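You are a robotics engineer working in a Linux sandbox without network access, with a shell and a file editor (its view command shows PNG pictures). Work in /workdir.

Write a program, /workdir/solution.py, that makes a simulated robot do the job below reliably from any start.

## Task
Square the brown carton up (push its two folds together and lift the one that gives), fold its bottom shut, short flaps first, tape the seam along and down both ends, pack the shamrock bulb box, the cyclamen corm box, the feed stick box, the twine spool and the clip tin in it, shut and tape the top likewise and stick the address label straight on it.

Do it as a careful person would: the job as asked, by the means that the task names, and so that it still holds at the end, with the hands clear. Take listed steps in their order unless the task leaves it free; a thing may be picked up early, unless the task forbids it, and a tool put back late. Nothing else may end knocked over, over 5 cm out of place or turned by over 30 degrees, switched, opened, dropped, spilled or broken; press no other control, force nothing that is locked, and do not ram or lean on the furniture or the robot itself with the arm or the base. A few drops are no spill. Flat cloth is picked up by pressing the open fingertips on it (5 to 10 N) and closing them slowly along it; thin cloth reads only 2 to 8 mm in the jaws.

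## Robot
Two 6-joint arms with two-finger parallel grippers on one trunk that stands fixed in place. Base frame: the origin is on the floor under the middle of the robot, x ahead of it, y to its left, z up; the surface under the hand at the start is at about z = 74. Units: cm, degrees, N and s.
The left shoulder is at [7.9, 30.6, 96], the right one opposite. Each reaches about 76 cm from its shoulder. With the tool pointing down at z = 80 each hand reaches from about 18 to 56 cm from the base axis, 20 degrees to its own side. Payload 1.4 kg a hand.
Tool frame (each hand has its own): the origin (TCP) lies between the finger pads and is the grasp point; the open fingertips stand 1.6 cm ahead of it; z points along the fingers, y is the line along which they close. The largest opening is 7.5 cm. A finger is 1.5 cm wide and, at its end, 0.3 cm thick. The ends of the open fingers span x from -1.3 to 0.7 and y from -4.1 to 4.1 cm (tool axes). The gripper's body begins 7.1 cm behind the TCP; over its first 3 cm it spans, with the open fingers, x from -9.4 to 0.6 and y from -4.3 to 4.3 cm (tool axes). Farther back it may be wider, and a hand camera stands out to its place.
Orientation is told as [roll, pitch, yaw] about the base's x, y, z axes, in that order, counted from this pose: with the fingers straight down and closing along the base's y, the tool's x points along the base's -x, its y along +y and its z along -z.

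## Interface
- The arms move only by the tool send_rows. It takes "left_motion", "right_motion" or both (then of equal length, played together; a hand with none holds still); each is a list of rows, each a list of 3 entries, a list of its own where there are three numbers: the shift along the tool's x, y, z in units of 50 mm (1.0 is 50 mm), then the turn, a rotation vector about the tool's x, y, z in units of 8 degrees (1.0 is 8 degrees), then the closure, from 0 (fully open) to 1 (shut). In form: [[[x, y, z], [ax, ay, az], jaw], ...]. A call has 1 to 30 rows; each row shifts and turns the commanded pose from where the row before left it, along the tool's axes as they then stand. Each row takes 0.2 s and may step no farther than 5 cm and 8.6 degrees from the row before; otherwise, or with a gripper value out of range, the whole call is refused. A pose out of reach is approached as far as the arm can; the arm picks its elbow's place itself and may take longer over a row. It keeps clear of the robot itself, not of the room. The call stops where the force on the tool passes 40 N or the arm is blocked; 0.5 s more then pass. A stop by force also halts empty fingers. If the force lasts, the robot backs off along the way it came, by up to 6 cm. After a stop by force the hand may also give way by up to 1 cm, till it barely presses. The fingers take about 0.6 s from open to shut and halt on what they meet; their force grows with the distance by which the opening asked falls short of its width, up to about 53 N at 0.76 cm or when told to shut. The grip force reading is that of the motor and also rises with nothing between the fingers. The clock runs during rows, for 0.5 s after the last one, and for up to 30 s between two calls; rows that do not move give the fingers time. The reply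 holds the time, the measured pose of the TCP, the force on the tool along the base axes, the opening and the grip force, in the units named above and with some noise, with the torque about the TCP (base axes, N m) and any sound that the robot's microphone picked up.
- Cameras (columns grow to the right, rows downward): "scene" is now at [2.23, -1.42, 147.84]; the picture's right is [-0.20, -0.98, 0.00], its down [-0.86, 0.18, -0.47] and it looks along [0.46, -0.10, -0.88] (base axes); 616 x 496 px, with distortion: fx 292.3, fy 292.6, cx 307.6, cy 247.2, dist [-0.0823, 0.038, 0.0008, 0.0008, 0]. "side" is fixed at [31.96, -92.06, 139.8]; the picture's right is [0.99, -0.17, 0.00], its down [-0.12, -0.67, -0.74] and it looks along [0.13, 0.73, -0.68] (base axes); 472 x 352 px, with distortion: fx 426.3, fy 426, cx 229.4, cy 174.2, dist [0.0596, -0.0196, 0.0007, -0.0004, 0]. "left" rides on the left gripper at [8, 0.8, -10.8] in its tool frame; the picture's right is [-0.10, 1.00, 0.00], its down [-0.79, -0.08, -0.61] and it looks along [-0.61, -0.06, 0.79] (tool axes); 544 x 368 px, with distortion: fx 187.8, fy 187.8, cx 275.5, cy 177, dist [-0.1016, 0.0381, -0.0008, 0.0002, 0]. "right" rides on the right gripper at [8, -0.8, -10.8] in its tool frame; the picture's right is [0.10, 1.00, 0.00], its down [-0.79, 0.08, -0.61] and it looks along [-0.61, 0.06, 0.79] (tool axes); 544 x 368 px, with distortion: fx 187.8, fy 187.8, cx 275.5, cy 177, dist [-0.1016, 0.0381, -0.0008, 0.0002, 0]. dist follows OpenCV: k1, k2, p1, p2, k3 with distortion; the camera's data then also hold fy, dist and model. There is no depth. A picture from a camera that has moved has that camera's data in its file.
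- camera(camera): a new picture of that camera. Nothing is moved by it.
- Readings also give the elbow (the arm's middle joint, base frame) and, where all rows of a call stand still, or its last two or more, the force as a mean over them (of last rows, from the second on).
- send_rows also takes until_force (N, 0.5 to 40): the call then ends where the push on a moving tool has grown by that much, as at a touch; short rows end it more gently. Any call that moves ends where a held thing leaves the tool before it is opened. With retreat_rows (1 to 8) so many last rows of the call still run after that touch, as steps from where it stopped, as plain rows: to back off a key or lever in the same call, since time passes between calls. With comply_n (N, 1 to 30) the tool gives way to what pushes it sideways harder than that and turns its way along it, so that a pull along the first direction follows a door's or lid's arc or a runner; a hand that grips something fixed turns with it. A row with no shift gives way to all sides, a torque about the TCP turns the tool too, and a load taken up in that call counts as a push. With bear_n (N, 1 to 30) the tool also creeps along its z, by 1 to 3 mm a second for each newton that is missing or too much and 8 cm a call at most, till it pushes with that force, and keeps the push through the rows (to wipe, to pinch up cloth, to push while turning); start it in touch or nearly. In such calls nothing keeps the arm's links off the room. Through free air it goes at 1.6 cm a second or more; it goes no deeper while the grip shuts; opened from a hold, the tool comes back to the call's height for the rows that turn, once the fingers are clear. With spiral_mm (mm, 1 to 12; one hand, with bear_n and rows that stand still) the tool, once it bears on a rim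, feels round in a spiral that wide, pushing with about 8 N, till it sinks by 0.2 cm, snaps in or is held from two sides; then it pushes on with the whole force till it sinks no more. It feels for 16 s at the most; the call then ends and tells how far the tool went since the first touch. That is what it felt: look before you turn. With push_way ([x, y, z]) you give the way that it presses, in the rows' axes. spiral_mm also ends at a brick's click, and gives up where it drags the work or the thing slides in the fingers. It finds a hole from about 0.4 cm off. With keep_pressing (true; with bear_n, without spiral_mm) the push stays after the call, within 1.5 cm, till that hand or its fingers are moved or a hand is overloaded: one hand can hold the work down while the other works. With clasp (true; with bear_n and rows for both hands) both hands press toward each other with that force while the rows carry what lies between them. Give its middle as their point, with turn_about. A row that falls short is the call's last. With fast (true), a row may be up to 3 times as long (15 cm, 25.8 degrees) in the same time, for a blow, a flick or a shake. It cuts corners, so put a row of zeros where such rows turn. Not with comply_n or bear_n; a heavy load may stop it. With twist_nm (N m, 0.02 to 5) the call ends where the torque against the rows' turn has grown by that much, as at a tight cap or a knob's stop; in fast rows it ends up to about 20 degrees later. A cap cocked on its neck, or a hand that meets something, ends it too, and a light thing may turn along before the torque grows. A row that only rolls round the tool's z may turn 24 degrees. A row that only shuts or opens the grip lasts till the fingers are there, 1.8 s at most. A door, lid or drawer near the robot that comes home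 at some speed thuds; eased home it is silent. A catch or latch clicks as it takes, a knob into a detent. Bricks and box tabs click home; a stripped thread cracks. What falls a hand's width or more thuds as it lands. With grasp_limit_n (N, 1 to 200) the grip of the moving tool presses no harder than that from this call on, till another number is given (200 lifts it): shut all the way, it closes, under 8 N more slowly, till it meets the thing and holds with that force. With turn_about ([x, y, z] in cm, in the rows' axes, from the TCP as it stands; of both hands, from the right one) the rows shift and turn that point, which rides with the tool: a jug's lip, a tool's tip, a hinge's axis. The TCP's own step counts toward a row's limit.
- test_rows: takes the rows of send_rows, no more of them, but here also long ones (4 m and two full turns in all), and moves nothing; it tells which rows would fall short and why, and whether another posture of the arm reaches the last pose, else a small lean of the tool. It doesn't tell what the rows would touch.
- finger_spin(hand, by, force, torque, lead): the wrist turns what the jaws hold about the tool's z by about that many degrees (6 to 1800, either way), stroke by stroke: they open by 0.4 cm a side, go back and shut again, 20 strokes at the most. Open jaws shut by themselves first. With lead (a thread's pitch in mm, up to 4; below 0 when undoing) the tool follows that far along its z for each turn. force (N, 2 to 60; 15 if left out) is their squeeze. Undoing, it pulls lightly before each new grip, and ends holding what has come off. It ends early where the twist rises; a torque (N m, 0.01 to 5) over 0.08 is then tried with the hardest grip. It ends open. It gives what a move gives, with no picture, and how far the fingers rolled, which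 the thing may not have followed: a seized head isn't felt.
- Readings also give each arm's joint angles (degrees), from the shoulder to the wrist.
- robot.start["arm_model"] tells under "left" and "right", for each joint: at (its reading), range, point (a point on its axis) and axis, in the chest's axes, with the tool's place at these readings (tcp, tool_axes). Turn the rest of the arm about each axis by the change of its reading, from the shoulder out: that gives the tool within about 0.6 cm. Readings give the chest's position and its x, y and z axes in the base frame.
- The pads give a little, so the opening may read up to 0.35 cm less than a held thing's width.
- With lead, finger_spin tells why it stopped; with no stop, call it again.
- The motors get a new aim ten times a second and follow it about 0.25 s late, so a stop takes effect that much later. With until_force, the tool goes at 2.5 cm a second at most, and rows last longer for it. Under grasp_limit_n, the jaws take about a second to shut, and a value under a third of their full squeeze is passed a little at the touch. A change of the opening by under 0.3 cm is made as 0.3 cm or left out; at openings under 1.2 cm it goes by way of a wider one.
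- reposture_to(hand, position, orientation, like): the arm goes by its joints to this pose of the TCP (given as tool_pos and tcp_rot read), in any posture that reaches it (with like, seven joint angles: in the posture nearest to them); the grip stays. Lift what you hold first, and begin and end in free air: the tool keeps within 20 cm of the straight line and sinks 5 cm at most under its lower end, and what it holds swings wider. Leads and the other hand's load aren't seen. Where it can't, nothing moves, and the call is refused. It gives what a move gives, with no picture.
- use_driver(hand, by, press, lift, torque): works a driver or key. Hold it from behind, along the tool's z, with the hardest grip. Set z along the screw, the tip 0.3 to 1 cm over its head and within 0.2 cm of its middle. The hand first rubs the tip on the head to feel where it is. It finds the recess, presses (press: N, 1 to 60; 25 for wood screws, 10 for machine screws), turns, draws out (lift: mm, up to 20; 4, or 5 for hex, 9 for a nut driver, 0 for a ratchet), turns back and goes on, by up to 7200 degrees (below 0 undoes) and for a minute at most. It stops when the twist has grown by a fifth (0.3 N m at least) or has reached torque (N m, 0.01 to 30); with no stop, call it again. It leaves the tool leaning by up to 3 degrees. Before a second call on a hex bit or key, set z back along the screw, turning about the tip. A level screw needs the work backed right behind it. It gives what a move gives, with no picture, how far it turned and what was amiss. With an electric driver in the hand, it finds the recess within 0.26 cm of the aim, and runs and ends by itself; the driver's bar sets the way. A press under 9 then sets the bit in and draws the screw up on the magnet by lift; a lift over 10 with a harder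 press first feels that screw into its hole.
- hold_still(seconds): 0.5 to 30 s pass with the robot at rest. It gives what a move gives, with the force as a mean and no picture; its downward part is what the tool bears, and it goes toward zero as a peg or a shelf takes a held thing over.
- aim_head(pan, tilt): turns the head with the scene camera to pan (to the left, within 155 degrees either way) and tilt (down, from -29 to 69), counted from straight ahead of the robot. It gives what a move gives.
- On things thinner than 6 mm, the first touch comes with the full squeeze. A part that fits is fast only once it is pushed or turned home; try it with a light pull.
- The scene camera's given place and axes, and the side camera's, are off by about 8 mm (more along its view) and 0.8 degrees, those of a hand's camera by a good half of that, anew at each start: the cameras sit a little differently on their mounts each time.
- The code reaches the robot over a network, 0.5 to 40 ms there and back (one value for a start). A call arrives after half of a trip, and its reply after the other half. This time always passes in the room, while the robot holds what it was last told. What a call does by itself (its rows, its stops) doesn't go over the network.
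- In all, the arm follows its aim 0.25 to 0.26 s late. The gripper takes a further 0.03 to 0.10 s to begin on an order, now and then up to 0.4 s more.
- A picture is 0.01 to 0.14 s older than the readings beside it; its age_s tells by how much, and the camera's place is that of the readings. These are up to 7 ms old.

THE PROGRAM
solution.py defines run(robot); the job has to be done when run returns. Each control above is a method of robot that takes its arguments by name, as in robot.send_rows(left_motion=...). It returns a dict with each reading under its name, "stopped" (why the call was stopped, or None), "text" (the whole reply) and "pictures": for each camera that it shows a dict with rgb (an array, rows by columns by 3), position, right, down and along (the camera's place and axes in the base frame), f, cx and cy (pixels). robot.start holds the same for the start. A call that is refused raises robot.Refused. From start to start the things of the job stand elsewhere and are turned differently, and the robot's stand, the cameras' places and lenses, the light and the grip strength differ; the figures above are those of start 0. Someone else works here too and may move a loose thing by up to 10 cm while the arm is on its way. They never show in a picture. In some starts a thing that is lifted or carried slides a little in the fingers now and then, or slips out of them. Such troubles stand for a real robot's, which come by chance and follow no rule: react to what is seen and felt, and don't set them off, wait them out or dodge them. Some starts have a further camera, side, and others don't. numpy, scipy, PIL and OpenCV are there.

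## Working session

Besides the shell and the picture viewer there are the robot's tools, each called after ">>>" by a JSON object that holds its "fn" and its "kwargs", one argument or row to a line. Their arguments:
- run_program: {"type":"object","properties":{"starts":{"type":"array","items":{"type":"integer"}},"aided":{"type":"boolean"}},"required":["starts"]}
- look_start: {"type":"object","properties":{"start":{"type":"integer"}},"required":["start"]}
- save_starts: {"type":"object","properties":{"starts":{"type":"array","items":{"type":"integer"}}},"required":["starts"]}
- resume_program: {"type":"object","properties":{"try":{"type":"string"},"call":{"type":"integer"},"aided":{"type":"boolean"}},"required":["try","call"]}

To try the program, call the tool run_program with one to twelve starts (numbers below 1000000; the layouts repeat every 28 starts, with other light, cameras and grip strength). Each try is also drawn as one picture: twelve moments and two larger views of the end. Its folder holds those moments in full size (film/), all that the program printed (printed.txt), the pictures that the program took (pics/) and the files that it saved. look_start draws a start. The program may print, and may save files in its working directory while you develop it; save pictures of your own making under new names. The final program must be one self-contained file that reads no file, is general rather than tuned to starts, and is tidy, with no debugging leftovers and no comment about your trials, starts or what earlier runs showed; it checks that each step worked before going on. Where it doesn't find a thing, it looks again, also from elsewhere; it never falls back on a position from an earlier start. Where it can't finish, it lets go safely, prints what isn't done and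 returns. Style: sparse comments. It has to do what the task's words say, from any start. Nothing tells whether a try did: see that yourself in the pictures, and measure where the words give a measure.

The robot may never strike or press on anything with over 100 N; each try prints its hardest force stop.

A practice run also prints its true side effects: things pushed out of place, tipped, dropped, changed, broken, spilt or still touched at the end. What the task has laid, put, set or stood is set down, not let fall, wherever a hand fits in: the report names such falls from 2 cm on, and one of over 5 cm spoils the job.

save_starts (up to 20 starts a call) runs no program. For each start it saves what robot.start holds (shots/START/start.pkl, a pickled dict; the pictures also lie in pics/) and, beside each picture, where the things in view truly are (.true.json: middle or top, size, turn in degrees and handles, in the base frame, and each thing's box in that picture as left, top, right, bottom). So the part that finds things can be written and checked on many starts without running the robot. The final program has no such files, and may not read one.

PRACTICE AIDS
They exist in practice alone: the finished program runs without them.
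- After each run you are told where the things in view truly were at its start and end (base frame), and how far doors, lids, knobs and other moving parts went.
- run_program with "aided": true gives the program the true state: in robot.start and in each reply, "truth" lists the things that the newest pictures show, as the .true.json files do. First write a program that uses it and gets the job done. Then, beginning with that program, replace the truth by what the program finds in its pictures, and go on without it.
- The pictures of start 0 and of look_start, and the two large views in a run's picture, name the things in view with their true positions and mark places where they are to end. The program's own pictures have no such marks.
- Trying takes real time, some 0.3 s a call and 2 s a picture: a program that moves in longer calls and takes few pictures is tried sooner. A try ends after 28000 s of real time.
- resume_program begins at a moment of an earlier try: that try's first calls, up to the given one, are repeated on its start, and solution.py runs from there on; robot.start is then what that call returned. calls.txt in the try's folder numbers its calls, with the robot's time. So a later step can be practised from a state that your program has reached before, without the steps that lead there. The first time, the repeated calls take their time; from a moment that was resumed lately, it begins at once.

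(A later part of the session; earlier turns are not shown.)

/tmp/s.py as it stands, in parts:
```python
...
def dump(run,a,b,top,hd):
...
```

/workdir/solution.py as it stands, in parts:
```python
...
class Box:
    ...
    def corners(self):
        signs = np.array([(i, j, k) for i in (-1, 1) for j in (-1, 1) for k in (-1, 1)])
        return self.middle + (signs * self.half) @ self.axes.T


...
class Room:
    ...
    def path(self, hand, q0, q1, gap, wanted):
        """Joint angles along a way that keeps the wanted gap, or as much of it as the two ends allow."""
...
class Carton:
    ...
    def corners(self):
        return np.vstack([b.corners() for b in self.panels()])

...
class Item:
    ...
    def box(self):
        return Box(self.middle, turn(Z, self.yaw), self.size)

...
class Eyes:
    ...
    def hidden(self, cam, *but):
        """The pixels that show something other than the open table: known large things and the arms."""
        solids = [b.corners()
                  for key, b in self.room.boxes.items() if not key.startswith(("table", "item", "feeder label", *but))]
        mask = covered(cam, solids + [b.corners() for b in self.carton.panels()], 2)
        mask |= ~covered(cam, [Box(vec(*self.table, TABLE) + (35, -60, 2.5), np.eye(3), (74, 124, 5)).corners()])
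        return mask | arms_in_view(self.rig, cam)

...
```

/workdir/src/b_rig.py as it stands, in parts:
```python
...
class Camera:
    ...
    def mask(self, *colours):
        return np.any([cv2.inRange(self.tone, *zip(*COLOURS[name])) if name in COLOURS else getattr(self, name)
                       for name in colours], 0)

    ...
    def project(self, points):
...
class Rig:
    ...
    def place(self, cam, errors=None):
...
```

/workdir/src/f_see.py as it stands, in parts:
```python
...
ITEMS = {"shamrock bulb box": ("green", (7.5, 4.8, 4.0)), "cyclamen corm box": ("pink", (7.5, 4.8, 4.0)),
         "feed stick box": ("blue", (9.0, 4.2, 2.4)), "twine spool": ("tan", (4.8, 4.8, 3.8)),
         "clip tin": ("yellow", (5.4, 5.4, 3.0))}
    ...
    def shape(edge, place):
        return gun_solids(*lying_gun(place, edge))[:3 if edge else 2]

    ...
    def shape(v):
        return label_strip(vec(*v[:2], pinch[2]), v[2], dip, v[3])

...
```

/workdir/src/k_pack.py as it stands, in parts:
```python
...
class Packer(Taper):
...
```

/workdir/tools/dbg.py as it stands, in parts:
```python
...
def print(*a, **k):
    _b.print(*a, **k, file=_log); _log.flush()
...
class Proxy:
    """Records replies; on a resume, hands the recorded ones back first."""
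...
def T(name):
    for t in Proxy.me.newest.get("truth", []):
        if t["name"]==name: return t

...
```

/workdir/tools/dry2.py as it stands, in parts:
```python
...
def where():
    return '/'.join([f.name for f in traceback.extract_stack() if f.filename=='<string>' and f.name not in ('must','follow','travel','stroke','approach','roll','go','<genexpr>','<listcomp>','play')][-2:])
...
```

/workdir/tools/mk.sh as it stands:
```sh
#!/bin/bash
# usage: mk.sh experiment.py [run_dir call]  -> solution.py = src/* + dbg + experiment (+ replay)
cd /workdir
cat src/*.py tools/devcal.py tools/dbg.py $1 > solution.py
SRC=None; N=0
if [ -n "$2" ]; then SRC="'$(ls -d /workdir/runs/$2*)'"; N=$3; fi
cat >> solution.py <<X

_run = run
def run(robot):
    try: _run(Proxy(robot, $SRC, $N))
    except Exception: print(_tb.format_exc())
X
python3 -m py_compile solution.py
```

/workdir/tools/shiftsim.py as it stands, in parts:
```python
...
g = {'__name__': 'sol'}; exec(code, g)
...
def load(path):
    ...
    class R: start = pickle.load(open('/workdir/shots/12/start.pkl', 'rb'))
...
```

View /workdir/v/a.png

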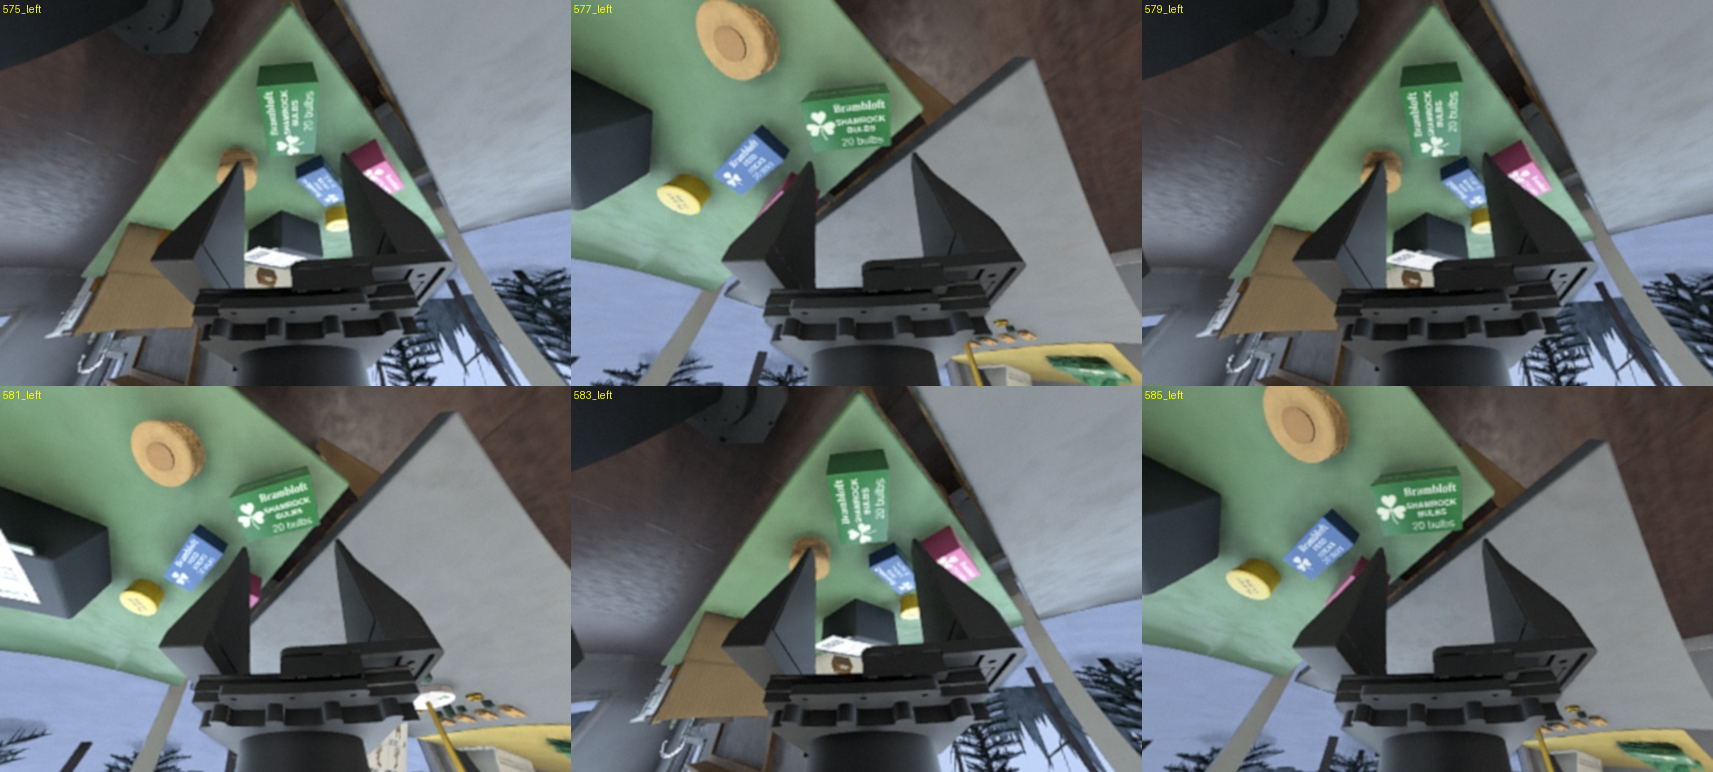

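```bash
cd /workdir && cp exp/job264.py exp/job291.py; cat >> exp/job291.py <<'X'
_pi=Packer.pack_item
def _pack_item(self,name):
    try: _pi(self,name)
    except Failed as e:
        if 'not packed' in str(e): print('=== GAVE UP',e); self.pack=lambda:None; Packer.pack_item=lambda s,n:None; return
        raise
Packer.pack_item=_pack_item
_fi=find_item
def find_item(cam,name,near,reach,ignore=None,tumbled=False):
    r=_fi(cam,name,near,reach,ignore,tumbled)
    if 'sham' in name: _pk.dump(dict(cam={k:getattr(cam,k,None) for k in('rgb','pos','R','K','dist','name','reading','opening','given')},args=(name,near,reach,ignore,tumbled),true=T(name)),open(f'find{Proxy.me.n}.pkl','wb'))
    return r
X
tools/mk.sh exp/job291.py; grep -n "^COLOURS" -A16 src/b_rig.py; sed -n '/^def hulls/,/^def covered/p' src/f_see.py; sed -n '/^def search/,/^def locate/p' src/f_see.py; cat tools/itemset.py | cut -c1-220; ls -la /tmp/*.pkl tools/*.pkl 2>/dev/null
```

```text
10:COLOURS = {
11-    "table": ((-0.12, 0.11), (-0.15, 0.15), (-1.6, 0.45)),
12-    "green": ((0.12, 1.0), (-0.08, 0.7), (-2.0, 0.6)),
13-    "pink": ((-1.5, -0.38), (-1.2, -0.27), (-1.5, 1.0)),
14-    "blue": ((-0.14, 0.8), (-1.3, -0.32), (-2.0, 0.8)),
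15-    "yellow": ((-0.4, -0.1), (0.25, 2.0), (-1.2, 0.9)),
16-    "tan": ((-0.58, -0.3), (0.0, 0.36), (-1.0, 0.7)),
17-    "white": ((-0.36, -0.12), (-0.34, -0.03), (0.15, 1.2)),
18-    "grey": ((-0.36, -0.05), (-0.5, -0.14), (-3.0, 1.2)),
19-    "card": ((-0.62, -0.24), (-0.08, 0.42), (-1.3, 0.6)),
20-    "tape": ((-1.2, -0.45), (0.42, 2.0), (-1.6, 0.5)),
21-    "red": ((-3.0, -0.85), (-0.6, 0.3), (-2.0, 0.5)),
22-    "warm": ((-3.0, -0.4), (-0.7, 2.0), (-2.0, 1.0)),
23-}
24-
25-
26-class Camera:
def hulls(cam, solids, z):
    """For each convex solid, its outline on the plane and the numbers of the corners that make it."""
    first = 0
    for solid in solids:
        flat = cam.cast(solid, z)[:, :2]
        order = cv2.convexHull(flat.astype(np.float32), returnPoints=False).ravel()
        yield flat[order], order + first
        first += len(solid)


def outline(cam, solids, step):
    """Points on the solids' common outline, as weights of their corners, with their pixels and outward normals."""
    corners = np.vstack(solids)
    shapes = list(hulls(cam, solids, TABLE))
    weights, outs = [], []
    for flat, order in shapes:
        for a, b, edge in zip(order, np.roll(order, -1), np.roll(flat, -1, 0) - flat):
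            shares = np.arange(0.5, np.linalg.norm(corners[a] - corners[b]) / step + 0.2)
            part = np.zeros((len(shares), len(corners)))
            part[:, b] = shares / max(len(shares), 1)
            part[:, a] = 1 - part[:, b]
            weights.append(part)
            outs.append(np.tile(unit([edge[1], -edge[0], 1e-9]), (len(shares), 1)))
    weights, outs = np.vstack(weights), np.vstack(outs)
    points = cam.cast(weights @ corners, TABLE)
    free = (points - cam.pos) @ cam.R[:, 2] > 3
    for flat, _ in shapes:
        edges, to = np.roll(flat, -1, 0) - flat, (points + outs * 0.3)[:, None, :2] - flat
        free &= (edges[:, 0] * to[..., 1] - edges[:, 1] * to[..., 0]).min(1) < 0
    pixels = cam.project(points)
    along = cam.project(points + np.cross(Z, outs) * 0.1) - pixels
    normals = along[:, ::-1] * (-1, 1) / (np.linalg.norm(along, axis=1, keepdims=True) + 1e-9)
    free &= ((pixels > 5) & (pixels < np.array(cam.rgb.shape[1::-1]) - 6)).all(1)
    return weights[free], pixels[free], normals[free]


def borders(cam, solids, inside, outside, reach, step):
    """Finds the step from one colour to the other within some pixels of the outline."""
    weights, pixels, normals = outline(cam, solids, step)
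    if not len(pixels):
        return weights, pixels, normals, 0
    span = np.arange(-reach - 5, reach + 5.1, 0.5)
    lines = pixels[:, None] + normals[:, None] * span[:, None]
    kernel = np.r_[np.ones(6), np.zeros(9)][None] / 6
    match = np.minimum(cv2.filter2D(sample(inside, lines), -1, kernel),
                       cv2.filter2D(sample(outside, lines), -1, kernel[:, ::-1]))
    match *= np.abs(span) <= reach
    blend = cv2.filter2D(sample(outside, lines) - sample(inside, lines), -1, np.sign(np.arange(-4.0, 5))[None]) / 8
    rows, at = np.arange(len(pixels)), np.argmax((match > 0.7) * (2 + blend - 0.4 * np.abs(span) / reach), 1)
    found = match[rows, at] > 0.7
    colours = sample(cam.smooth, lines)[rows[:, None], np.clip(at[:, None] + np.arange(-6, 7), 0, len(span) - 1)]
    before, after = colours[:, :2].mean(1, keepdims=True), colours[:, -2:].mean(1, keepdims=True)
    shares = ((colours - after) * (before - after)).sum(2) / (((before - after) ** 2).sum(2) + 1e-6)
    offsets = span[at] + 0.5 * (np.clip(shares[:, 2:-2], 0, 1).sum(1) - 4.5)
    return weights[found], (pixels + normals * offsets[:, None])[found], normals[found], len(pixels)


def misses(cam, solids, border):
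    weights, pixels, normals, _ = border
    return ((cam.project(weights @ np.vstack(solids)) - pixels) * normals).sum(1)


def refine(cams, shape, guess, inside, spread, reaches=(5, 3, 2), step=0.5, outside=("table",)):
    """Fits the shape's values to its borders with the ground. Gives them and the share of the outline that is seen."""
    values, spread = np.array(guess, float), np.array(spread, float)
    masks = [(cam.mask(*inside) & ~own_hand(cam), cam.mask(*outside) & ~cam.mask(*inside)) for cam in cams]
    for reach in reaches:
        found = [borders(cam, shape(values), *pair, reach, step) for cam, pair in zip(cams, masks)]
        for scale in (0.5 * reach, 0.25 * reach):
            trials = [shape(values + change) for change in np.vstack([0 * spread, np.diag(spread) * 0.002])]
            r, *moved = (np.concatenate([misses(cam, solids, border) for cam, border in zip(cams, found)])
                         for solids in trials)
            J = (np.array(moved) - r).T / 0.002
            weights = 0.5 / (1 + (r / scale) ** 2) ** 2
            cover = np.linalg.inv((J.T * weights) @ J + np.eye(len(values)))
            values = values - spread * (cover @ ((J.T * weights) @ r + (values - guess) / spread))
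    return values, (np.abs(r) < 1.2).sum() / max(1, sum(border[3] for border in found))


def plan_view(cam, image, middle, half, z, cell):
    """The image as a map of the level plane: rows along x, columns along y."""
    steps = np.arange(-round(half / cell), round(half / cell) + 1) * cell
    points = np.stack(np.broadcast_arrays(middle[0] + steps[:, None], middle[1] + steps, z), -1)
    return sample(image, cam.project(points)) * ((points - cam.pos) @ cam.R[:, 2] > 3)


def search(cam, shape, guess, score, reach, turns, cell=0.4, rim=1.6):
    """The place (x, y, yaw) near the guess where the shape best covers high scores and is rimmed by low ones."""
    best = (-np.inf,)
    z = np.vstack(shape(guess))[:, 2].mean()
    size = np.linalg.norm(cam.cast(np.vstack(shape(guess)), z)[:, :2] - guess[:2], axis=1).max() + rim + 1
    seen, count = plan_view(cam, score, guess, size + reach, z, cell), round(size / cell)
    for yaw in guess[2] + np.asarray(turns):
        body = np.zeros((2 * count + 1,) * 2, np.uint8)
        for flat, _ in hulls(cam, shape(vec(*guess[:2], yaw)), z):
            cv2.fillConvexPoly(body, np.int32(((flat - guess[:2]) / cell + count)[:, ::-1] * 16), 1, shift=4)
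        around = cv2.dilate(body, cv2.getStructuringElement(cv2.MORPH_ELLIPSE, (2 * round(rim / cell) + 1,) * 2)) - body
        fits = cv2.matchTemplate(seen, np.float32(body / body.sum() - around / around.sum()), cv2.TM_CCORR)
        at = np.unravel_index(fits.argmax(), fits.shape)
        best = max(best, (fits.max(), *(guess[:2] + (np.array(at) - len(fits) // 2) * cell), yaw))
    return np.array(best[1:]), best[0]


def flat_carton(place):
    """The four panels of the folded tube, flaps and all; the place is that of the wall on the table."""
    ex, ey = heading(place[2]), heading(place[2] + 90)
    panels = ((-11.7, 0, 12.3, 0, 13.7), (12.3, 0, 29.2, 0.6, 13.3), (-11.7, 0.35, 5.3, 0.95, 13.3),
              (5.3, 0.95, 29.2, 0.95, 13.7))
    return [np.array([vec(*place[:2], TABLE + z + up) + ex * s + ey * w
                      for s, z in (p[:2], p[2:4]) for w in (-p[4], p[4]) for up in (0, CARD)])
            for p in panels]


def table_box(front, left, thick=2.35):
    return Box((front + 35, left - 60, TABLE - thick / 2), np.eye(3), (70, 120, thick))


def own_hand(cam):
    """The part of a hand camera's picture that the hand may fill."""
    mask = np.zeros(cam.rgb.shape[:2], np.uint8)
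    if cam.name in HANDS:
        p, R = cam.reading
        fingers, body = hand_points(round(cam.opening, 1))
        seen = (cam.pos, cam.R)
        cam.pos, cam.R = cam.given
        for part in (*np.split(fingers, 2), body[body[:, 0] < 1]):
            cv2.fillConvexPoly(mask, cv2.convexHull(np.int32(cam.project(part @ R.T + p))), 1)
        cam.pos, cam.R = seen
    return cv2.dilate(mask, np.ones((21, 21))) > 0


ARM_SPREAD = vec(0.8, 0.25, 0.25, 2.5, 2.5, 2.5, 1.0, 1.0, 0.5, 0.4, 0.4, 0.4, 0.4, 0.4, 0.4)
HEAD_SPREAD = vec(0.7, 0.7, 0.7, 0.8, 0.8, 1.2)


def calibrate(rig, cams, table, flat, reaches):
    """Fits the errors of the head and the arms to the outlines of the table and the flat carton in all pictures."""
    parts = {"scene": slice(5, 11), "left": slice(11, 26), "right": slice(26, 41)}
    spread = np.r_[np.full(5, 20.0), HEAD_SPREAD, ARM_SPREAD, ARM_SPREAD]
    mean = np.r_[table, flat, np.zeros(36)]
    values = np.r_[table, flat, rig.head_error, rig.arms["left"].errors, rig.arms["right"].errors]
    masks = []
    for cam in cams:
        green, card, free = cam.mask("table"), cam.mask("card"), ~own_hand(cam)
        masks.append([(green, ~green & ~card & free), (card, green)])

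    def shapes(v):
        return [table_box(*v[:2]).corners()], flat_carton(v[2:5])

    def residuals(cam, found, v):
        rig.place(cam, v[parts[cam.name]])
        return np.concatenate([misses(cam, solids, border) for solids, border in zip(shapes(v), found)])

    for reach in reaches:
        found = [[borders(rig.place(cam, values[parts[cam.name]]), solids, *pair, reach, step)
                  for solids, pair, step in zip(shapes(values), pairs, (2, 1))] for cam, pairs in zip(cams, masks)]
        for scale in reach * vec(0.8, 0.4, 0.2):
            normal, slope = np.diag(spread ** -2.0), (values - mean) / spread ** 2
            for cam, border in zip(cams, found):
                used = np.r_[0:5, parts[cam.name]]
                r = residuals(cam, border, values)
                J = np.column_stack([residuals(cam, border, values + step) - r
                                     for step in np.eye(41)[used] * 0.01]) / 0.01
                weights = 1 / (1 + (r / scale) ** 2) ** 2 / (1 + scale ** 2)
                # No picture counts for more than the arm's play allows.
                play = J[:, -6:] * 0.1
                weighted = play.T * weights
                W = np.diag(weights) - weighted.T @ np.linalg.solve(np.eye(6) + weighted @ play, weighted)
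                normal[np.ix_(used, used)] += J.T @ W @ J
                slope[used] += J.T @ W @ r
            values = values - np.linalg.solve(normal, slope)
    rig.head_error = values[parts["scene"]]
    for h in HANDS:
        rig.arms[h].errors = values[parts[h]]
        rig.sync(h)
    for cam in cams:
        rig.place(cam)
    return values[:2], values[2:5]


def find_table(cam):
    """The x of the table's front edge and the y of its left one."""
    score = np.float32(cam.mask("table"))
    return search(cam, lambda place: [table_box(*(place[:2] + (-35, 60))).corners()], vec(62, -22, 0), score, 25, [0],
                  0.5, 4)[0][:2] + (-35, 60)


def find_flat(cam):
    score = np.float32(cam.mask("card")) - cam.mask("table")
    place, fit = search(cam, flat_carton, vec(45, -20, -90), score, 24, np.arange(-45, 46, 3), 0.6, 2.4)
    return place if fit > 1.1 else None


ITEMS = {"shamrock bulb box": ("green", (7.5, 4.8, 4.0)), "cyclamen corm box": ("pink", (7.5, 4.8, 4.0)),
         "feed stick box": ("blue", (9.0, 4.2, 2.4)), "twine spool": ("tan", (4.8, 4.8, 3.8)),
         "clip tin": ("yellow", (5.4, 5.4, 3.0))}
LABEL = vec(11.4, 7.6, 0.02)
ROLLER = vec(14.15, -5.05, 0)


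def covered(cam, solids, grow=0):
def search(cam, shape, guess, score, reach, turns, cell=0.4, rim=1.6):
    """The place (x, y, yaw) near the guess where the shape best covers high scores and is rimmed by low ones."""
    best = (-np.inf,)
    z = np.vstack(shape(guess))[:, 2].mean()
    size = np.linalg.norm(cam.cast(np.vstack(shape(guess)), z)[:, :2] - guess[:2], axis=1).max() + rim + 1
    seen, count = plan_view(cam, score, guess, size + reach, z, cell), round(size / cell)
    for yaw in guess[2] + np.asarray(turns):
        body = np.zeros((2 * count + 1,) * 2, np.uint8)
        for flat, _ in hulls(cam, shape(vec(*guess[:2], yaw)), z):
            cv2.fillConvexPoly(body, np.int32(((flat - guess[:2]) / cell + count)[:, ::-1] * 16), 1, shift=4)
        around = cv2.dilate(body, cv2.getStructuringElement(cv2.MORPH_ELLIPSE, (2 * round(rim / cell) + 1,) * 2)) - body
        fits = cv2.matchTemplate(seen, np.float32(body / body.sum() - around / around.sum()), cv2.TM_CCORR)
        at = np.unravel_index(fits.argmax(), fits.shape)
        best = max(best, (fits.max(), *(guess[:2] + (np.array(at) - len(fits) // 2) * cell), yaw))
    return np.array(best[1:]), best[0]


def flat_carton(place):
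    """The four panels of the folded tube, flaps and all; the place is that of the wall on the table."""
    ex, ey = heading(place[2]), heading(place[2] + 90)
    panels = ((-11.7, 0, 12.3, 0, 13.7), (12.3, 0, 29.2, 0.6, 13.3), (-11.7, 0.35, 5.3, 0.95, 13.3),
              (5.3, 0.95, 29.2, 0.95, 13.7))
    return [np.array([vec(*place[:2], TABLE + z + up) + ex * s + ey * w
                      for s, z in (p[:2], p[2:4]) for w in (-p[4], p[4]) for up in (0, CARD)])
            for p in panels]


def table_box(front, left, thick=2.35):
    return Box((front + 35, left - 60, TABLE - thick / 2), np.eye(3), (70, 120, thick))


def own_hand(cam):
    """The part of a hand camera's picture that the hand may fill."""
    mask = np.zeros(cam.rgb.shape[:2], np.uint8)
    if cam.name in HANDS:
        p, R = cam.reading
        fingers, body = hand_points(round(cam.opening, 1))
        seen = (cam.pos, cam.R)
        cam.pos, cam.R = cam.given
        for part in (*np.split(fingers, 2), body[body[:, 0] < 1]):
            cv2.fillConvexPoly(mask, cv2.convexHull(np.int32(cam.project(part @ R.T + p))), 1)
        cam.pos, cam.R = seen
    return cv2.dilate(mask, np.ones((21, 21))) > 0


ARM_SPREAD = vec(0.8, 0.25, 0.25, 2.5, 2.5, 2.5, 1.0, 1.0, 0.5, 0.4, 0.4, 0.4, 0.4, 0.4, 0.4)
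HEAD_SPREAD = vec(0.7, 0.7, 0.7, 0.8, 0.8, 1.2)


def calibrate(rig, cams, table, flat, reaches):
    """Fits the errors of the head and the arms to the outlines of the table and the flat carton in all pictures."""
    parts = {"scene": slice(5, 11), "left": slice(11, 26), "right": slice(26, 41)}
    spread = np.r_[np.full(5, 20.0), HEAD_SPREAD, ARM_SPREAD, ARM_SPREAD]
    mean = np.r_[table, flat, np.zeros(36)]
    values = np.r_[table, flat, rig.head_error, rig.arms["left"].errors, rig.arms["right"].errors]
    masks = []
    for cam in cams:
        green, card, free = cam.mask("table"), cam.mask("card"), ~own_hand(cam)
        masks.append([(green, ~green & ~card & free), (card, green)])

    def shapes(v):
        return [table_box(*v[:2]).corners()], flat_carton(v[2:5])

    def residuals(cam, found, v):
        rig.place(cam, v[parts[cam.name]])
        return np.concatenate([misses(cam, solids, border) for solids, border in zip(shapes(v), found)])

    for reach in reaches:
        found = [[borders(rig.place(cam, values[parts[cam.name]]), solids, *pair, reach, step)
                  for solids, pair, step in zip(shapes(values), pairs, (2, 1))] for cam, pairs in zip(cams, masks)]
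        for scale in reach * vec(0.8, 0.4, 0.2):
            normal, slope = np.diag(spread ** -2.0), (values - mean) / spread ** 2
            for cam, border in zip(cams, found):
                used = np.r_[0:5, parts[cam.name]]
                r = residuals(cam, border, values)
                J = np.column_stack([residuals(cam, border, values + step) - r
                                     for step in np.eye(41)[used] * 0.01]) / 0.01
                weights = 1 / (1 + (r / scale) ** 2) ** 2 / (1 + scale ** 2)
                # No picture counts for more than the arm's play allows.
                play = J[:, -6:] * 0.1
                weighted = play.T * weights
                W = np.diag(weights) - weighted.T @ np.linalg.solve(np.eye(6) + weighted @ play, weighted)
                normal[np.ix_(used, used)] += J.T @ W @ J
                slope[used] += J.T @ W @ r
            values = values - np.linalg.solve(normal, slope)
    rig.head_error = values[parts["scene"]]
    for h in HANDS:
        rig.arms[h].errors = values[parts[h]]
        rig.sync(h)
    for cam in cams:
        rig.place(cam)
    return values[:2], values[2:5]


def find_table(cam):
    """The x of the table's front edge and the y of its left one."""
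    score = np.float32(cam.mask("table"))
    return search(cam, lambda place: [table_box(*(place[:2] + (-35, 60))).corners()], vec(62, -22, 0), score, 25, [0],
                  0.5, 4)[0][:2] + (-35, 60)


def find_flat(cam):
    score = np.float32(cam.mask("card")) - cam.mask("table")
    place, fit = search(cam, flat_carton, vec(45, -20, -90), score, 24, np.arange(-45, 46, 3), 0.6, 2.4)
    return place if fit > 1.1 else None


ITEMS = {"shamrock bulb box": ("green", (7.5, 4.8, 4.0)), "cyclamen corm box": ("pink", (7.5, 4.8, 4.0)),
         "feed stick box": ("blue", (9.0, 4.2, 2.4)), "twine spool": ("tan", (4.8, 4.8, 3.8)),
         "clip tin": ("yellow", (5.4, 5.4, 3.0))}
LABEL = vec(11.4, 7.6, 0.02)
ROLLER = vec(14.15, -5.05, 0)


def covered(cam, solids, grow=0):
    """The pixels that the solids fill."""
    mask = np.zeros(cam.rgb.shape[:2], np.uint8)
    for flat, _ in hulls(cam, solids, TABLE):
        rim = edge_points(np.c_[flat, np.full(len(flat), TABLE)], True, 2)
        cv2.fillPoly(mask, [np.int32(np.clip(cam.project(rim), -2000, 2000) * 16)], 1, shift=4)
    return cv2.dilate(mask, np.ones((2 * grow + 1,) * 2)) > 0


def arms_in_view(rig, cam):
    solids = []
    for hand in set(HANDS) - {cam.name}:
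        p, R = rig.pose(hand)
        fingers, body = hand_points(round(rig.opening(hand), 1))
        solids += [part @ R.T + p for part in (*np.split(fingers, 2), body)]
        balls = [prism(middle, radius, 1.5 * radius, 8)
                 for middle, radius in zip(*arm_balls(hand, rig.arms[hand].joints(p, R)))]
        solids += [np.vstack(pair) for pair in zip(balls, balls[1:])]
    return covered(cam, [solid for solid in solids if solid[:, 2].max() < cam.pos[2] - 3], 1)


def locate(cam, shapes, guess, reach, turns, colours, others=(), ignore=None, least=0.6, cell=0.4):
exec(open('/workdir/tools/vis.py').read())
import re,os
def recs(d):
    rs=[]
    with open(d+'/rec.pkl','rb') as f:
        while True:
            try: rs.append(pickle.load(f))
            except EOFError: return rs
K={c.__name__:c for c in (Box,Carton,Item,Arm)}
def live(o):
    if isinstance(o,dict) and '__kind' in o:
        x=object.__new__(K[o['__kind']]); x.__dict__.update({k:live(v) for k,v in o.items() if k!='__kind'}); return x
    if isinstance(o,dict): return {k:live(v) for k,v in o.items()}
    if type(o) in (list,tuple): return type(o)(live(v) for v in o)
    return o
out=[]
for d in sorted(sum((glob.glob(f'/workdir/runs/{r}_*') for r in sys.argv[1:]),[])):
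    rs=recs(d); states={int(f.split('state')[-1][:-4]):live(pickle.load(open(f,'rb'))) for f in glob.glob(d+'/state*.pkl')}
    rows=[]
    for l in open(d+'/log.txt'):
        m=re.match(r'#(\d+) SEE (.*?) by (\w+): (NOT FOUND|\[(.*?)\] y(\S+)) TRUE \[(.*?)\] y(\S+) t(\S+)',l)
        if m and m[2] in ITEMS: rows.append((int(m[1]),m[2],m[3],None if not m[5] else vec(*map(float,m[5].split()),float(m[6])),vec(*eval(m[7]),float(m[8])),float(m[9])))
    off=np.median([r[3][:2]-r[4][:2] for r in rows if r[3] is not None],0)
    for i,name,cn,seen,true,tilt in rows:
        s=states[max([k for k in states if 0<k<=i] or [sorted(states)[1]])]
        class FR: start=dict(rs[0][2])
        J=Job(FR()); vars(J).update(s['job']); vars(J.rig).update(s['rig']); vars(J.room).update(s['room'])
        c=cam_of(rs[i]); c.name=cn; c.given=(c.pos,c.R); k=i
        while rs[k][0]=='camera': k-=1
        J.rig.last=rs[k][2]
        if cn in HANDS: c.reading,c.opening=J.rig.reading(cn),J.rig.opening(cn)
        J.rig.place(c); true[:2]+=off
        J.room.forget('gun')
        if J.carton.stance!=UPRIGHT and i>sorted(states)[2]: J.carton=J.carton.at(vec(200,200),0)
        out.append(dict(run=os.path.basename(d),i=i,name=name,seen=seen,true=true,tilt=tilt,cam={k:v for k,v in vars(c).items() if k not in('smooth','tone')},hidden=np.packbits(J.hidden(c))))
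pickle.dump(out,open('/tmp/items.pkl','wb'))
for name in ITEMS:
  for hand in (0,1):
    R=[o for o in out if o['name']==name and (o['cam']['name'] in HANDS)==hand]; e=np.array([np.linalg.norm((o['seen']-o['true'])[:2]) for o in R if o['seen'] is not None])
    print(name,'hand' if hand else 'scene',len(R),'lost',len(R)-len(e),np.percentile(e,[50,90,100]).round(1),[(o['run'],o['i']) for o in R if o['seen'] is None or np.linalg.norm((o['seen']-o['true'])[:2])>1.3])
-rw-r--r-- 1 agent agent    197028 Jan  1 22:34 /tmp/all.pkl
-rw-r--r-- 1 agent agent   1652551 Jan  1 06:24 /tmp/cal.pkl
-rw-r--r-- 1 agent agent      3079 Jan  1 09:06 /tmp/cal6.pkl
-rw-r--r-- 1 agent agent     50059 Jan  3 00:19 /tmp/casts.pkl
-rw-r--r-- 1 agent agent 495031785 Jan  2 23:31 /tmp/items.pkl
-rw-r--r-- 1 agent agent 445514213 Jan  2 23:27 /tmp/labels.pkl
-rw-r--r-- 1 agent agent    100909 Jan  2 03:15 /tmp/res.pkl
-rw-r--r-- 1 agent agent     36972 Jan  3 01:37 tools/errors.pkl
-rw-r--r-- 1 agent agent      3068 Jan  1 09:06 tools/tables.pkl
```

>>> {"fn": "run_program", "kwargs": {
  "starts": [291],
  "aided": true
}}

```text
start 291: the program ran to its end; ended at 1089 s after 419 calls; force stops 0; side effects: none; picture: runs/142_start291/film.png
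truly, at the start (base frame, cm): brown carton middle [46.9, -20.2, 74.2], turned -79.0 degrees; shamrock bulb box middle [37.0, -0.4, 76.0], turned 172.0 degrees; brown carton inside top [42.5, -21.1, 82.8], turned -79.0 degrees; cyclamen corm box middle [43.5, 8.4, 76.0], turned -118.0 degrees; feed stick box middle [47.8, 24.8, 75.2], turned 171.0 degrees; twine spool middle [36.7, 19.1, 75.9], turned 98.0 degrees; clip tin middle [59.3, 20.2, 75.5], turned -136.0 degrees; address label middle [53.1, 8.0, 81.5], turned -84.0 degrees; brown carton left bottom flap middle [37.4, -18.5, 74.9], turned to 0.0 degrees (shut 90.0, open 0.0); brown carton front bottom flap middle [37.7, -22.0, 74.2], turned to 0.0 degrees (shut 90.0, open 0.0); brown carton left wall middle [46.2, -16.8, 74.9], turned to 2.0 degrees (shut 90.0, open 0.0); spider plantlet middle [49.9, 63.3, 79.8], turned 90.0 degrees; brown carton left top flap middle [55.1, -15.1, 74.9], turned to 0.0 degrees (shut 90.0, open 0.0); brown carton back bottom flap middle [41.0, -38.7, 75.2], turned to 0.0 degrees (shut 90.0, open 0.0); brown carton front top flap middle [56.1, -18.4, 74.2], turned to 0.0 degrees (shut 90.0, open 0.0); spider plantlet middle [56.9, 63.3, 79.8], turned 90.0 degrees
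truly, at the end (base frame, cm): brown carton middle [49.7, -21.3, 79.2], turned -82.0 degrees; shamrock bulb box middle [45.7, -27.7, 76.7], turned 99.0 degrees; brown carton inside top [41.1, -22.5, 74.8], turned -82.0 degrees; cyclamen corm box middle [39.6, -29.2, 76.7], turned -80.0 degrees; feed stick box middle [44.0, -15.7, 75.9], turned -79.0 degrees; twine spool middle [37.7, -15.8, 76.6], turned 178.0 degrees; clip tin middle [39.0, -22.0, 75.9], turned -117.0 degrees; address label middle [53.1, 8.0, 81.5], turned -84.0 degrees; brown carton back top flap middle [32.5, -24.0, 88.6], turned to 0.2 degrees (shut 90.0, open 0.0); brown carton front top flap middle [49.6, -21.3, 88.6], turned to 1.2 degrees (shut 90.0, open 0.0); brown carton left top flap middle [39.3, -10.6, 88.2], turned to -0.0 degrees (shut 90.0, open 0.0); brown carton right top flap middle [42.9, -34.7, 88.2], turned to -0.0 degrees (shut 90.0, open 0.0); brown carton back wall middle [32.5, -24.0, 79.2], turned to 90.7 degrees (shut 90.0, open 0.0); brown carton left wall middle [39.3, -10.6, 79.2], turned to 89.3 degrees (shut 90.0, open 0.0); brown carton right wall middle [42.9, -34.7, 79.2], turned to 89.3 degrees (shut 90.0, open 0.0); brown carton back bottom flap middle [36.8, -23.4, 74.2], turned to 90.0 degrees (shut 90.0, open 0.0)
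truly, parts that move: brown carton left bottom flap turns from 90 (shut) to 0 (open) degrees: 0 at the start, 0 to 130.3 on the way, 89.7 at the end; brown carton front bottom flap turns from 90 (shut) to 0 (open) degrees: 0 at the start, -0.5 to 90.3 on the way, 90 at the end; brown carton left wall turns from 90 (shut) to 0 (open) degrees: 2 at the start, 2 to 135 on the way, 89.3 at the end; brown carton left top flap turns from 90 (shut) to 0 (open) degrees: 0 at the start, 0 to 0 on the way, -0 at the end; brown carton back bottom flap turns from 90 (shut) to 0 (open) degrees: 0 at the start, 0 to 90.3 on the way, 90 at the end; brown carton front top flap turns from 90 (shut) to 0 (open) degrees: 0 at the start, 0 to 1.9 on the way, 1.2 at the end; brown carton back wall turns from 90 (shut) to 0 (open) degrees: 178 at the start, 45 to 178 on the way, 90.7 at the end; brown carton back top flap turns from 90 (shut) to 0 (open) degrees: 0 at the start, -2.4 to 0.8 on the way, 0.2 at the end
```

```bash
cd /workdir && cat src/*.py > solution.py; grep -n "def place" -A14 src/b_rig.py | cut -d- -f2-; cat > tools/case291.py <<'X'
import sys; sys.path.insert(0,'/workdir/tools')
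from shiftsim import *
import json, cv2
D='/workdir/runs/142_start291'
f=sorted(glob.glob(D+'/shift*.pkl'),key=lambda p:int(p.split('shift')[-1][:-4]))
job,d=load([p for p in f if int(p.split('shift')[-1][:-4])>280][0])
ref=[r for r in (pickle.load(open(p,'rb')) for p in glob.glob(D+'/find*.pkl')) if r['cam']['name']=='left'][0]['cam']
(p0,R0),(c0,C0)=ref['reading'],ref['given']; at,M=R0.T@(c0-p0),R0.T@C0
def cam_of(n):
    b=f'/workdir/runs/141_start291/pics/{n}'; data=json.load(open(b+'.json')); data['rgb']=cv2.imread(b+'.png')[...,::-1]
    c=g['Camera'](data); c.name=n.split('_')[1]; c.given=(c.pos,c.R)
    if c.name=='left': R=c.R@M.T; c.reading=(c.pos-R@at,R); c.opening=7.0
    job.rig.place(c); return c
name='shamrock bulb box'; near=np.array([35.1,29.5,76])
if __name__=='__main__':
    tiles=[]
    for n in ['572_scene']+[f'{k}_left' for k in (575,577,579,581,583,585)]:
        c=cam_of(n); h=job.hidden(c)
        rs=[g['find_item'](c,name,near,12,h,t) for t in (False,True)]
        print(n,[None if r is None else (r.middle,round(r.yaw),r.size) for r in rs])
        if n in('575_left','577_left'):
            a=c.rgb.copy(); m=np.zeros_like(a)
            for k,col in (('table',(90,90,90)),('printed',(255,255,0)),('white',(255,255,255)),('sheen',(0,200,255)),('green',(0,200,0))): m[c.mask(k)]=col
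            m[h|g['own_hand'](c)]//=3
            for r,col in zip(rs,((255,0,0),(255,0,255))):
                if r is not None: cv2.polylines(a,[cv2.convexHull(np.int32(c.project(r.box().corners())))],True,col)
            tiles+=[cv2.resize(x[30:200,190:370],None,fx=2.2,fy=2.2,interpolation=cv2.INTER_NEAREST) for x in (a,m)]
    cv2.imwrite('/workdir/v/a.png',np.hstack(tiles)[...,::-1])
X
python3 tools/case291.py
```

```text
170:    def place(self, cam, errors=None):
        pos, R = cam.given
        if cam.name in HANDS:
            errors = self.arms[cam.name].errors if errors is None else errors
            p0, R0 = cam.reading
            p1, R1 = self.arms[cam.name].true_pose(p0, R0, errors)
            cam.pos = p1 + R1 @ (R0.T @ (pos - p0) + errors[12:])
            cam.R = R1 @ from_rotvec(errors[9:12]) @ R0.T @ R
        elif cam.name == "scene":
            errors = self.head_error if errors is None else errors
            cam.pos, cam.R = pos + R @ errors[3:], R @ from_rotvec(errors[:3])
        return cam

    def wait(self, seconds):
        self.last = self.robot.hold_still(seconds=seconds)
572_scene [(array([35.6, 29.5, 76. ]), -40, array([7.5, 4.8, 4. ])), (array([35.6, 29.5, 76. ]), -40, array([7.5, 4.8, 4. ]))]
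575_left [(array([35.6, 30.9, 76. ]), 41, array([7.5, 4.8, 4. ])), (array([35.6, 30.9, 76. ]), 41, array([7.5, 4.8, 4. ]))]
577_left [(array([35.5, 29.3, 76. ]), -39, array([7.5, 4.8, 4. ])), (array([35.5, 29.3, 76. ]), -39, array([7.5, 4.8, 4. ]))]
579_left [(array([35.6, 31.3, 76. ]), 49, array([7.5, 4.8, 4. ])), (array([35.6, 31.3, 76. ]), 49, array([7.5, 4.8, 4. ]))]
581_left [(array([35.6, 29.4, 76. ]), -40, array([7.5, 4.8, 4. ])), (array([35.6, 29.4, 76. ]), -40, array([7.5, 4.8, 4. ]))]
583_left [(array([35.6, 31.4, 76. ]), 50, array([7.5, 4.8, 4. ])), (array([35.6, 31.4, 76. ]), 50, array([7.5, 4.8, 4. ]))]
585_left [(array([35.5, 29.3, 76. ]), -39, array([7.5, 4.8, 4. ])), (array([35.5, 29.3, 76. ]), -39, array([7.5, 4.8, 4. ]))]
```

View /workdir/v/a.png

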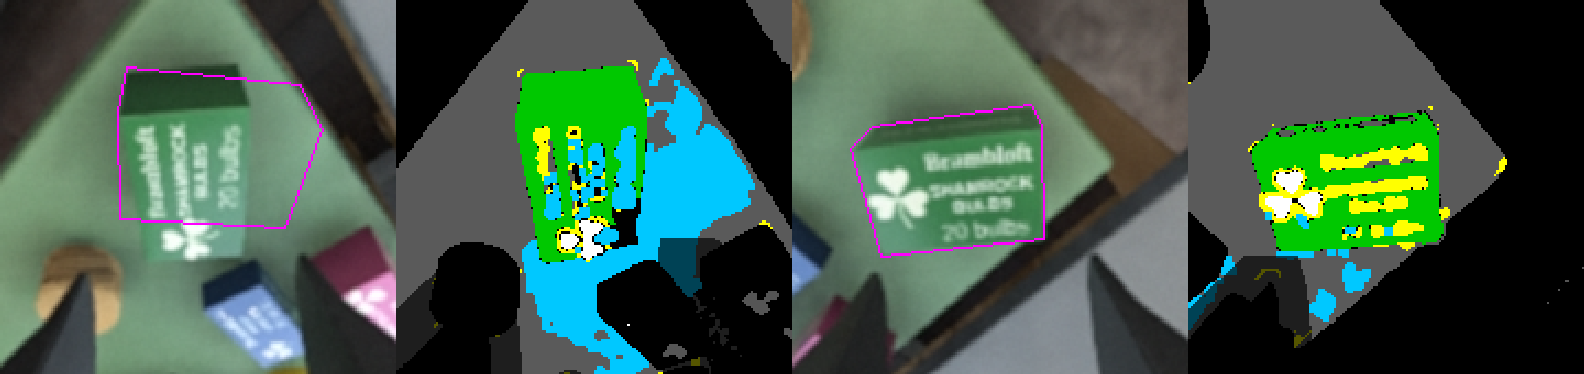

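```bash
cd /workdir && cat > tools/sheen.py <<'X'
import sys; sys.path.insert(0,'/workdir/tools')
from case291 import *
from functools import cached_property
Camera,wrap=g['Camera'],g['wrap']
if not os.path.exists('/tmp/sham.pkl'):
    S=[o for o in pickle.load(open('/tmp/items.pkl','rb')) if o['name']==name and o['cam']['name']!='scene']
    for k in (575,577,579,581,583,585):
        c=cam_of(f'{k}_left'); S.append(dict(run='291',i=k,name=name,true=np.array([35.5,29.4,76,-40]),tilt=0,cam={k:v for k,v in vars(c).items() if k not in('smooth','tone')},hidden=np.packbits(job.hidden(c))))
    pickle.dump(S,open('/tmp/sham.pkl','wb'))
S=pickle.load(open('/tmp/sham.pkl','rb'))
def build(o):
    v=o['cam']; c=Camera(dict(rgb=v['rgb'],position=v['pos'],right=v['R'][:,0],down=v['R'][:,1],along=v['R'][:,2],f=1,cx=0,cy=0))
    vars(c).update({k:x for k,x in v.items() if k not in('sheen','printed')}); return c
def sheen(c,mode):
    table=c.mask('table'); blue=cv2.GaussianBlur(c.tone[...,0]-c.tone[...,1],(0,0),1.0); level=np.clip(blue*400+128,0,255)
    med=lambda fill,k: cv2.medianBlur(np.uint8(np.where(table,level,fill)),k)/400-0.32
    cheq=255*(np.indices(table.shape).sum(0)%2)
    around=med(128,121) if mode in('old','dark','both') else med(cheq,int(mode[1:]))
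    m=table&(blue>around+0.055)
    return cv2.morphologyEx(np.uint8(m),cv2.MORPH_OPEN,np.ones((3,3)))>0
if __name__=='__main__':
  for mode in sys.argv[1:]:
    E=[];bad=[]
    for o in S:
        c=build(o); h=np.unpackbits(o['hidden'])[:c.rgb.shape[0]*c.rgb.shape[1]].reshape(c.rgb.shape[:2])>0
        if mode=='none': c.sheen=np.zeros(h.shape,bool)
        elif mode!='src': c.sheen=sheen(c,mode)
        r=g['find_item'](c,name,o['true'][:3],12,h,o['tilt']>20)
        if r is None: bad.append(f"{o['run'][-7:]}#{o['i']}:lost"); continue
        e=np.linalg.norm(r.middle[:2]-o['true'][:2]),abs(wrap(r.yaw-o['true'][3],180)); E.append(e)
        if e[0]>1.1 or e[1]>8: bad.append(f"{o['run'][-7:]}#{o['i']}:{e[0]:.1f}/{e[1]:.0f}")
    print(mode,len(S),[[round(float(x),2) for x in np.percentile(c,[50,90,99])] for c in np.array(E).T],len(bad),' '.join(bad[:14]),flush=True)
X
export OMP_NUM_THREADS=1 OPENBLAS_NUM_THREADS=1; timeout 250 python3 tools/sheen.py old; (timeout 300 python3 tools/sheen.py none m121 & timeout 300 python3 tools/sheen.py m161 m201; wait)
```

```text
Traceback (most recent call last):
  File "/workdir/tools/sheen.py", line 6, in <module>
    S=[o for o in pickle.load(open('/tmp/items.pkl','rb')) if o['name']==name and o['cam']['name']!='scene']
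                                                              ~^^^^^^^^
TypeError: tuple indices must be integers or slices, not str
Traceback (most recent call last):
  File "/workdir/tools/sheen.py", line 6, in <module>
    S=[o for o in pickle.load(open('/tmp/items.pkl','rb')) if o['name']==name and o['cam']['name']!='scene']
                                                              ~^^^^^^^^
TypeError: tuple indices must be integers or slices, not str
Traceback (most recent call last):
  File "/workdir/tools/sheen.py", line 6, in <module>
    S=[o for o in pickle.load(open('/tmp/items.pkl','rb')) if o['name']==name and o['cam']['name']!='scene']
                                                              ~^^^^^^^^
TypeError: tuple indices must be integers or slices, not str
```

```bash
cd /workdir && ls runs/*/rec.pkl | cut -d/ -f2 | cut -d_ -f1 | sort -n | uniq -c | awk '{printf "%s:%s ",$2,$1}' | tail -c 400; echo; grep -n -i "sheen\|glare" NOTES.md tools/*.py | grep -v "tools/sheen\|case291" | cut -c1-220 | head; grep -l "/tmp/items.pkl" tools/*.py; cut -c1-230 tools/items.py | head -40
```

```text
:1 066:1 067:1 068:1 069:1 070:1 071:1 072:1 073:1 074:1 075:1 076:1 077:1 078:1 079:1 080:1 081:1 082:1 083:1 084:1 085:1 086:1 087:1 088:1 089:1 090:1 091:1 092:1 093:1 094:1 095:1 096:1 097:1 098:1 099:8 100:1 101:1 102:3 103:12 104:6 105:1 107:1 108:9 111:9 112:1 113:1 114:1 115:1 116:11 117:1 118:9 119:1 120:1 122:12 123:12 128:8 129:1 130:2 131:1 132:12 134:12 135:1 136:12 138:1 140:2 142:1 
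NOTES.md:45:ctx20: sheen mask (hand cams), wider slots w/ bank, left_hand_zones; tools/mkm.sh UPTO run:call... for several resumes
tools/items.py
tools/itemset.py
tools/sheen.py
exec(open('/workdir/tools/vis.py').read())
S=pickle.load(open('/tmp/items.pkl','rb'))
def camof(o):
    d=o['cam']; c=Camera(dict(rgb=d['rgb'],position=d['pos'],right=d['R'][:,0],down=d['R'][:,1],along=d['R'][:,2],f=1,cx=0,cy=0)); vars(c).update(d)
    return c,np.unpackbits(o['hidden'])[:c.rgb[...,0].size].reshape(c.rgb.shape[:2])>0
def picture(o,seen,r=75):
    c,h=camof(o); sh=item_shape(ITEMS[o['name']][1]); im=c.rgb.copy()
    t=vec(*o['true'][:2],o['true'][3]); im=draw(c,sh(t),im,(0,255,255))
    if seen is not None: im=draw(c,sh(vec(*seen[:2],seen[3])),im)
    u,v=np.clip(c.project(o['true'][:3]).astype(int),r,np.array(im.shape[1::-1])-r); im=im[v-r:v+r,u-r:u+r].copy()
    cv2.putText(im,f"{o['run'][:3]}.{o['run'][9:]} {o['i']}",(2,10),0,.35,(255,0,0)); return im
```

```bash
cd /workdir && export OMP_NUM_THREADS=1 OPENBLAS_NUM_THREADS=1; python3 - <<'X'
s=open('tools/itemset.py').read()
s=s.replace("    for i,name,cn,seen,true,tilt in rows:\n","    for i,name,cn,seen,true,tilt in rows:\n        if 'sham' not in name or cn=='scene' or len(states)<3: continue\n")
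s=s.replace("    off=np.median","    if not any(r[3] is not None for r in rows): continue\n    off=np.median")
s=s[:s.index("for name in ITEMS:\n  for hand")]+"print(len(out))\n"
open('tools/shamset.py','w').write(s)
X
time timeout 560 python3 tools/shamset.py 099 102 103 104 108 111 116 118 122 123 128 132 134 136 138 140 142 2>&1 | tail -3
```

```text
    with open(d+'/rec.pkl','rb') as f:
         ~~~~^^^^^^^^^^^^^^^^^^^
FileNotFoundError: [Errno 2] No such file or directory: '/workdir/runs/104_start13/rec.pkl'
real	0m3.579s
user	0m2.854s
sys	0m0.487s
```

```bash
cd /workdir && export OMP_NUM_THREADS=1 OPENBLAS_NUM_THREADS=1; time timeout 180 python3 tools/sheen.py old; (timeout 380 python3 tools/sheen.py none m121 & timeout 380 python3 tools/sheen.py m161 m201; wait)
```

```text
Traceback (most recent call last):
  File "/workdir/tools/sheen.py", line 6, in <module>
    S=[o for o in pickle.load(open('/tmp/items.pkl','rb')) if o['name']==name and o['cam']['name']!='scene']
                                                              ~^^^^^^^^
TypeError: tuple indices must be integers or slices, not str

real	0m1.072s
user	0m0.390s
sys	0m0.598s
Traceback (most recent call last):
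  File "/workdir/tools/sheen.py", line 6, in <module>
    S=[o for o in pickle.load(open('/tmp/items.pkl','rb')) if o['name']==name and o['cam']['name']!='scene']
                                                              ~^^^^^^^^
TypeError: tuple indices must be integers or slices, not str
Traceback (most recent call last):
  File "/workdir/tools/sheen.py", line 6, in <module>
    S=[o for o in pickle.load(open('/tmp/items.pkl','rb')) if o['name']==name and o['cam']['name']!='scene']
                                                              ~^^^^^^^^
TypeError: tuple indices must be integers or slices, not str
```

```bash
cd /workdir && export OMP_NUM_THREADS=1 OPENBLAS_NUM_THREADS=1; sed -i "s|^    rs=recs(d); states|    if not os.path.exists(d+'/rec.pkl') or not os.path.exists(d+'/log.txt'): continue\n    rs=recs(d); states|" tools/shamset.py; timeout 400 python3 tools/shamset.py 099 102 103 104 108 111 116 118 122 123 128 132 134 136 138 140 142 2>&1 | tail -3 && time timeout 170 python3 tools/sheen.py old
```

```text
269
old 275 [[0.27, 0.73, 1.98], [0.45, 1.22, 32.76]] 8 start15#284:1.2/1 start25#331:lost start56#362:1.1/1 art1038#340:4.9/12 art1056#50:1.6/1 291#575:2.0/90 291#579:2.0/90 291#583:2.0/90
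real	0m25.641s
user	0m25.188s
sys	0m0.388s
```

```bash
cd /workdir && export OMP_NUM_THREADS=1 OPENBLAS_NUM_THREADS=1; (timeout 380 python3 tools/sheen.py none m121 & timeout 380 python3 tools/sheen.py m161 m201; wait)
```

```text
none 275 [[0.3, 0.87, 5.83], [0.52, 4.6, 18.3]] 31 _start1#314:0.6/8 start15#307:0.9/8 _start6#340:1.1/9 _start0#340:1.4/8 start15#284:1.2/1 start21#60:4.4/16 start21#64:4.9/6 start21#73:5.8/19 start21#75:3.0/6 start21#84:lost start21#95:lost start13#313:6.2/19 start19#323:lost start19#330:lost
m161 275 [[0.27, 0.73, 1.07], [0.45, 1.14, 1.74]] 3 start15#284:1.2/1 start25#331:1.0/90 art1056#50:1.6/1
m121 275 [[0.27, 0.73, 1.07], [0.44, 1.11, 1.69]] 2 start15#284:1.2/1 art1056#50:1.6/1
m201 275 [[0.27, 0.73, 1.25], [0.45, 1.23, 2.43]] 7 start15#284:1.2/1 start25#331:1.0/90 start56#362:1.3/1 tart185#287:1.1/0 art1038#340:lost art1056#50:1.6/1 tart180#51:2.2/3
```

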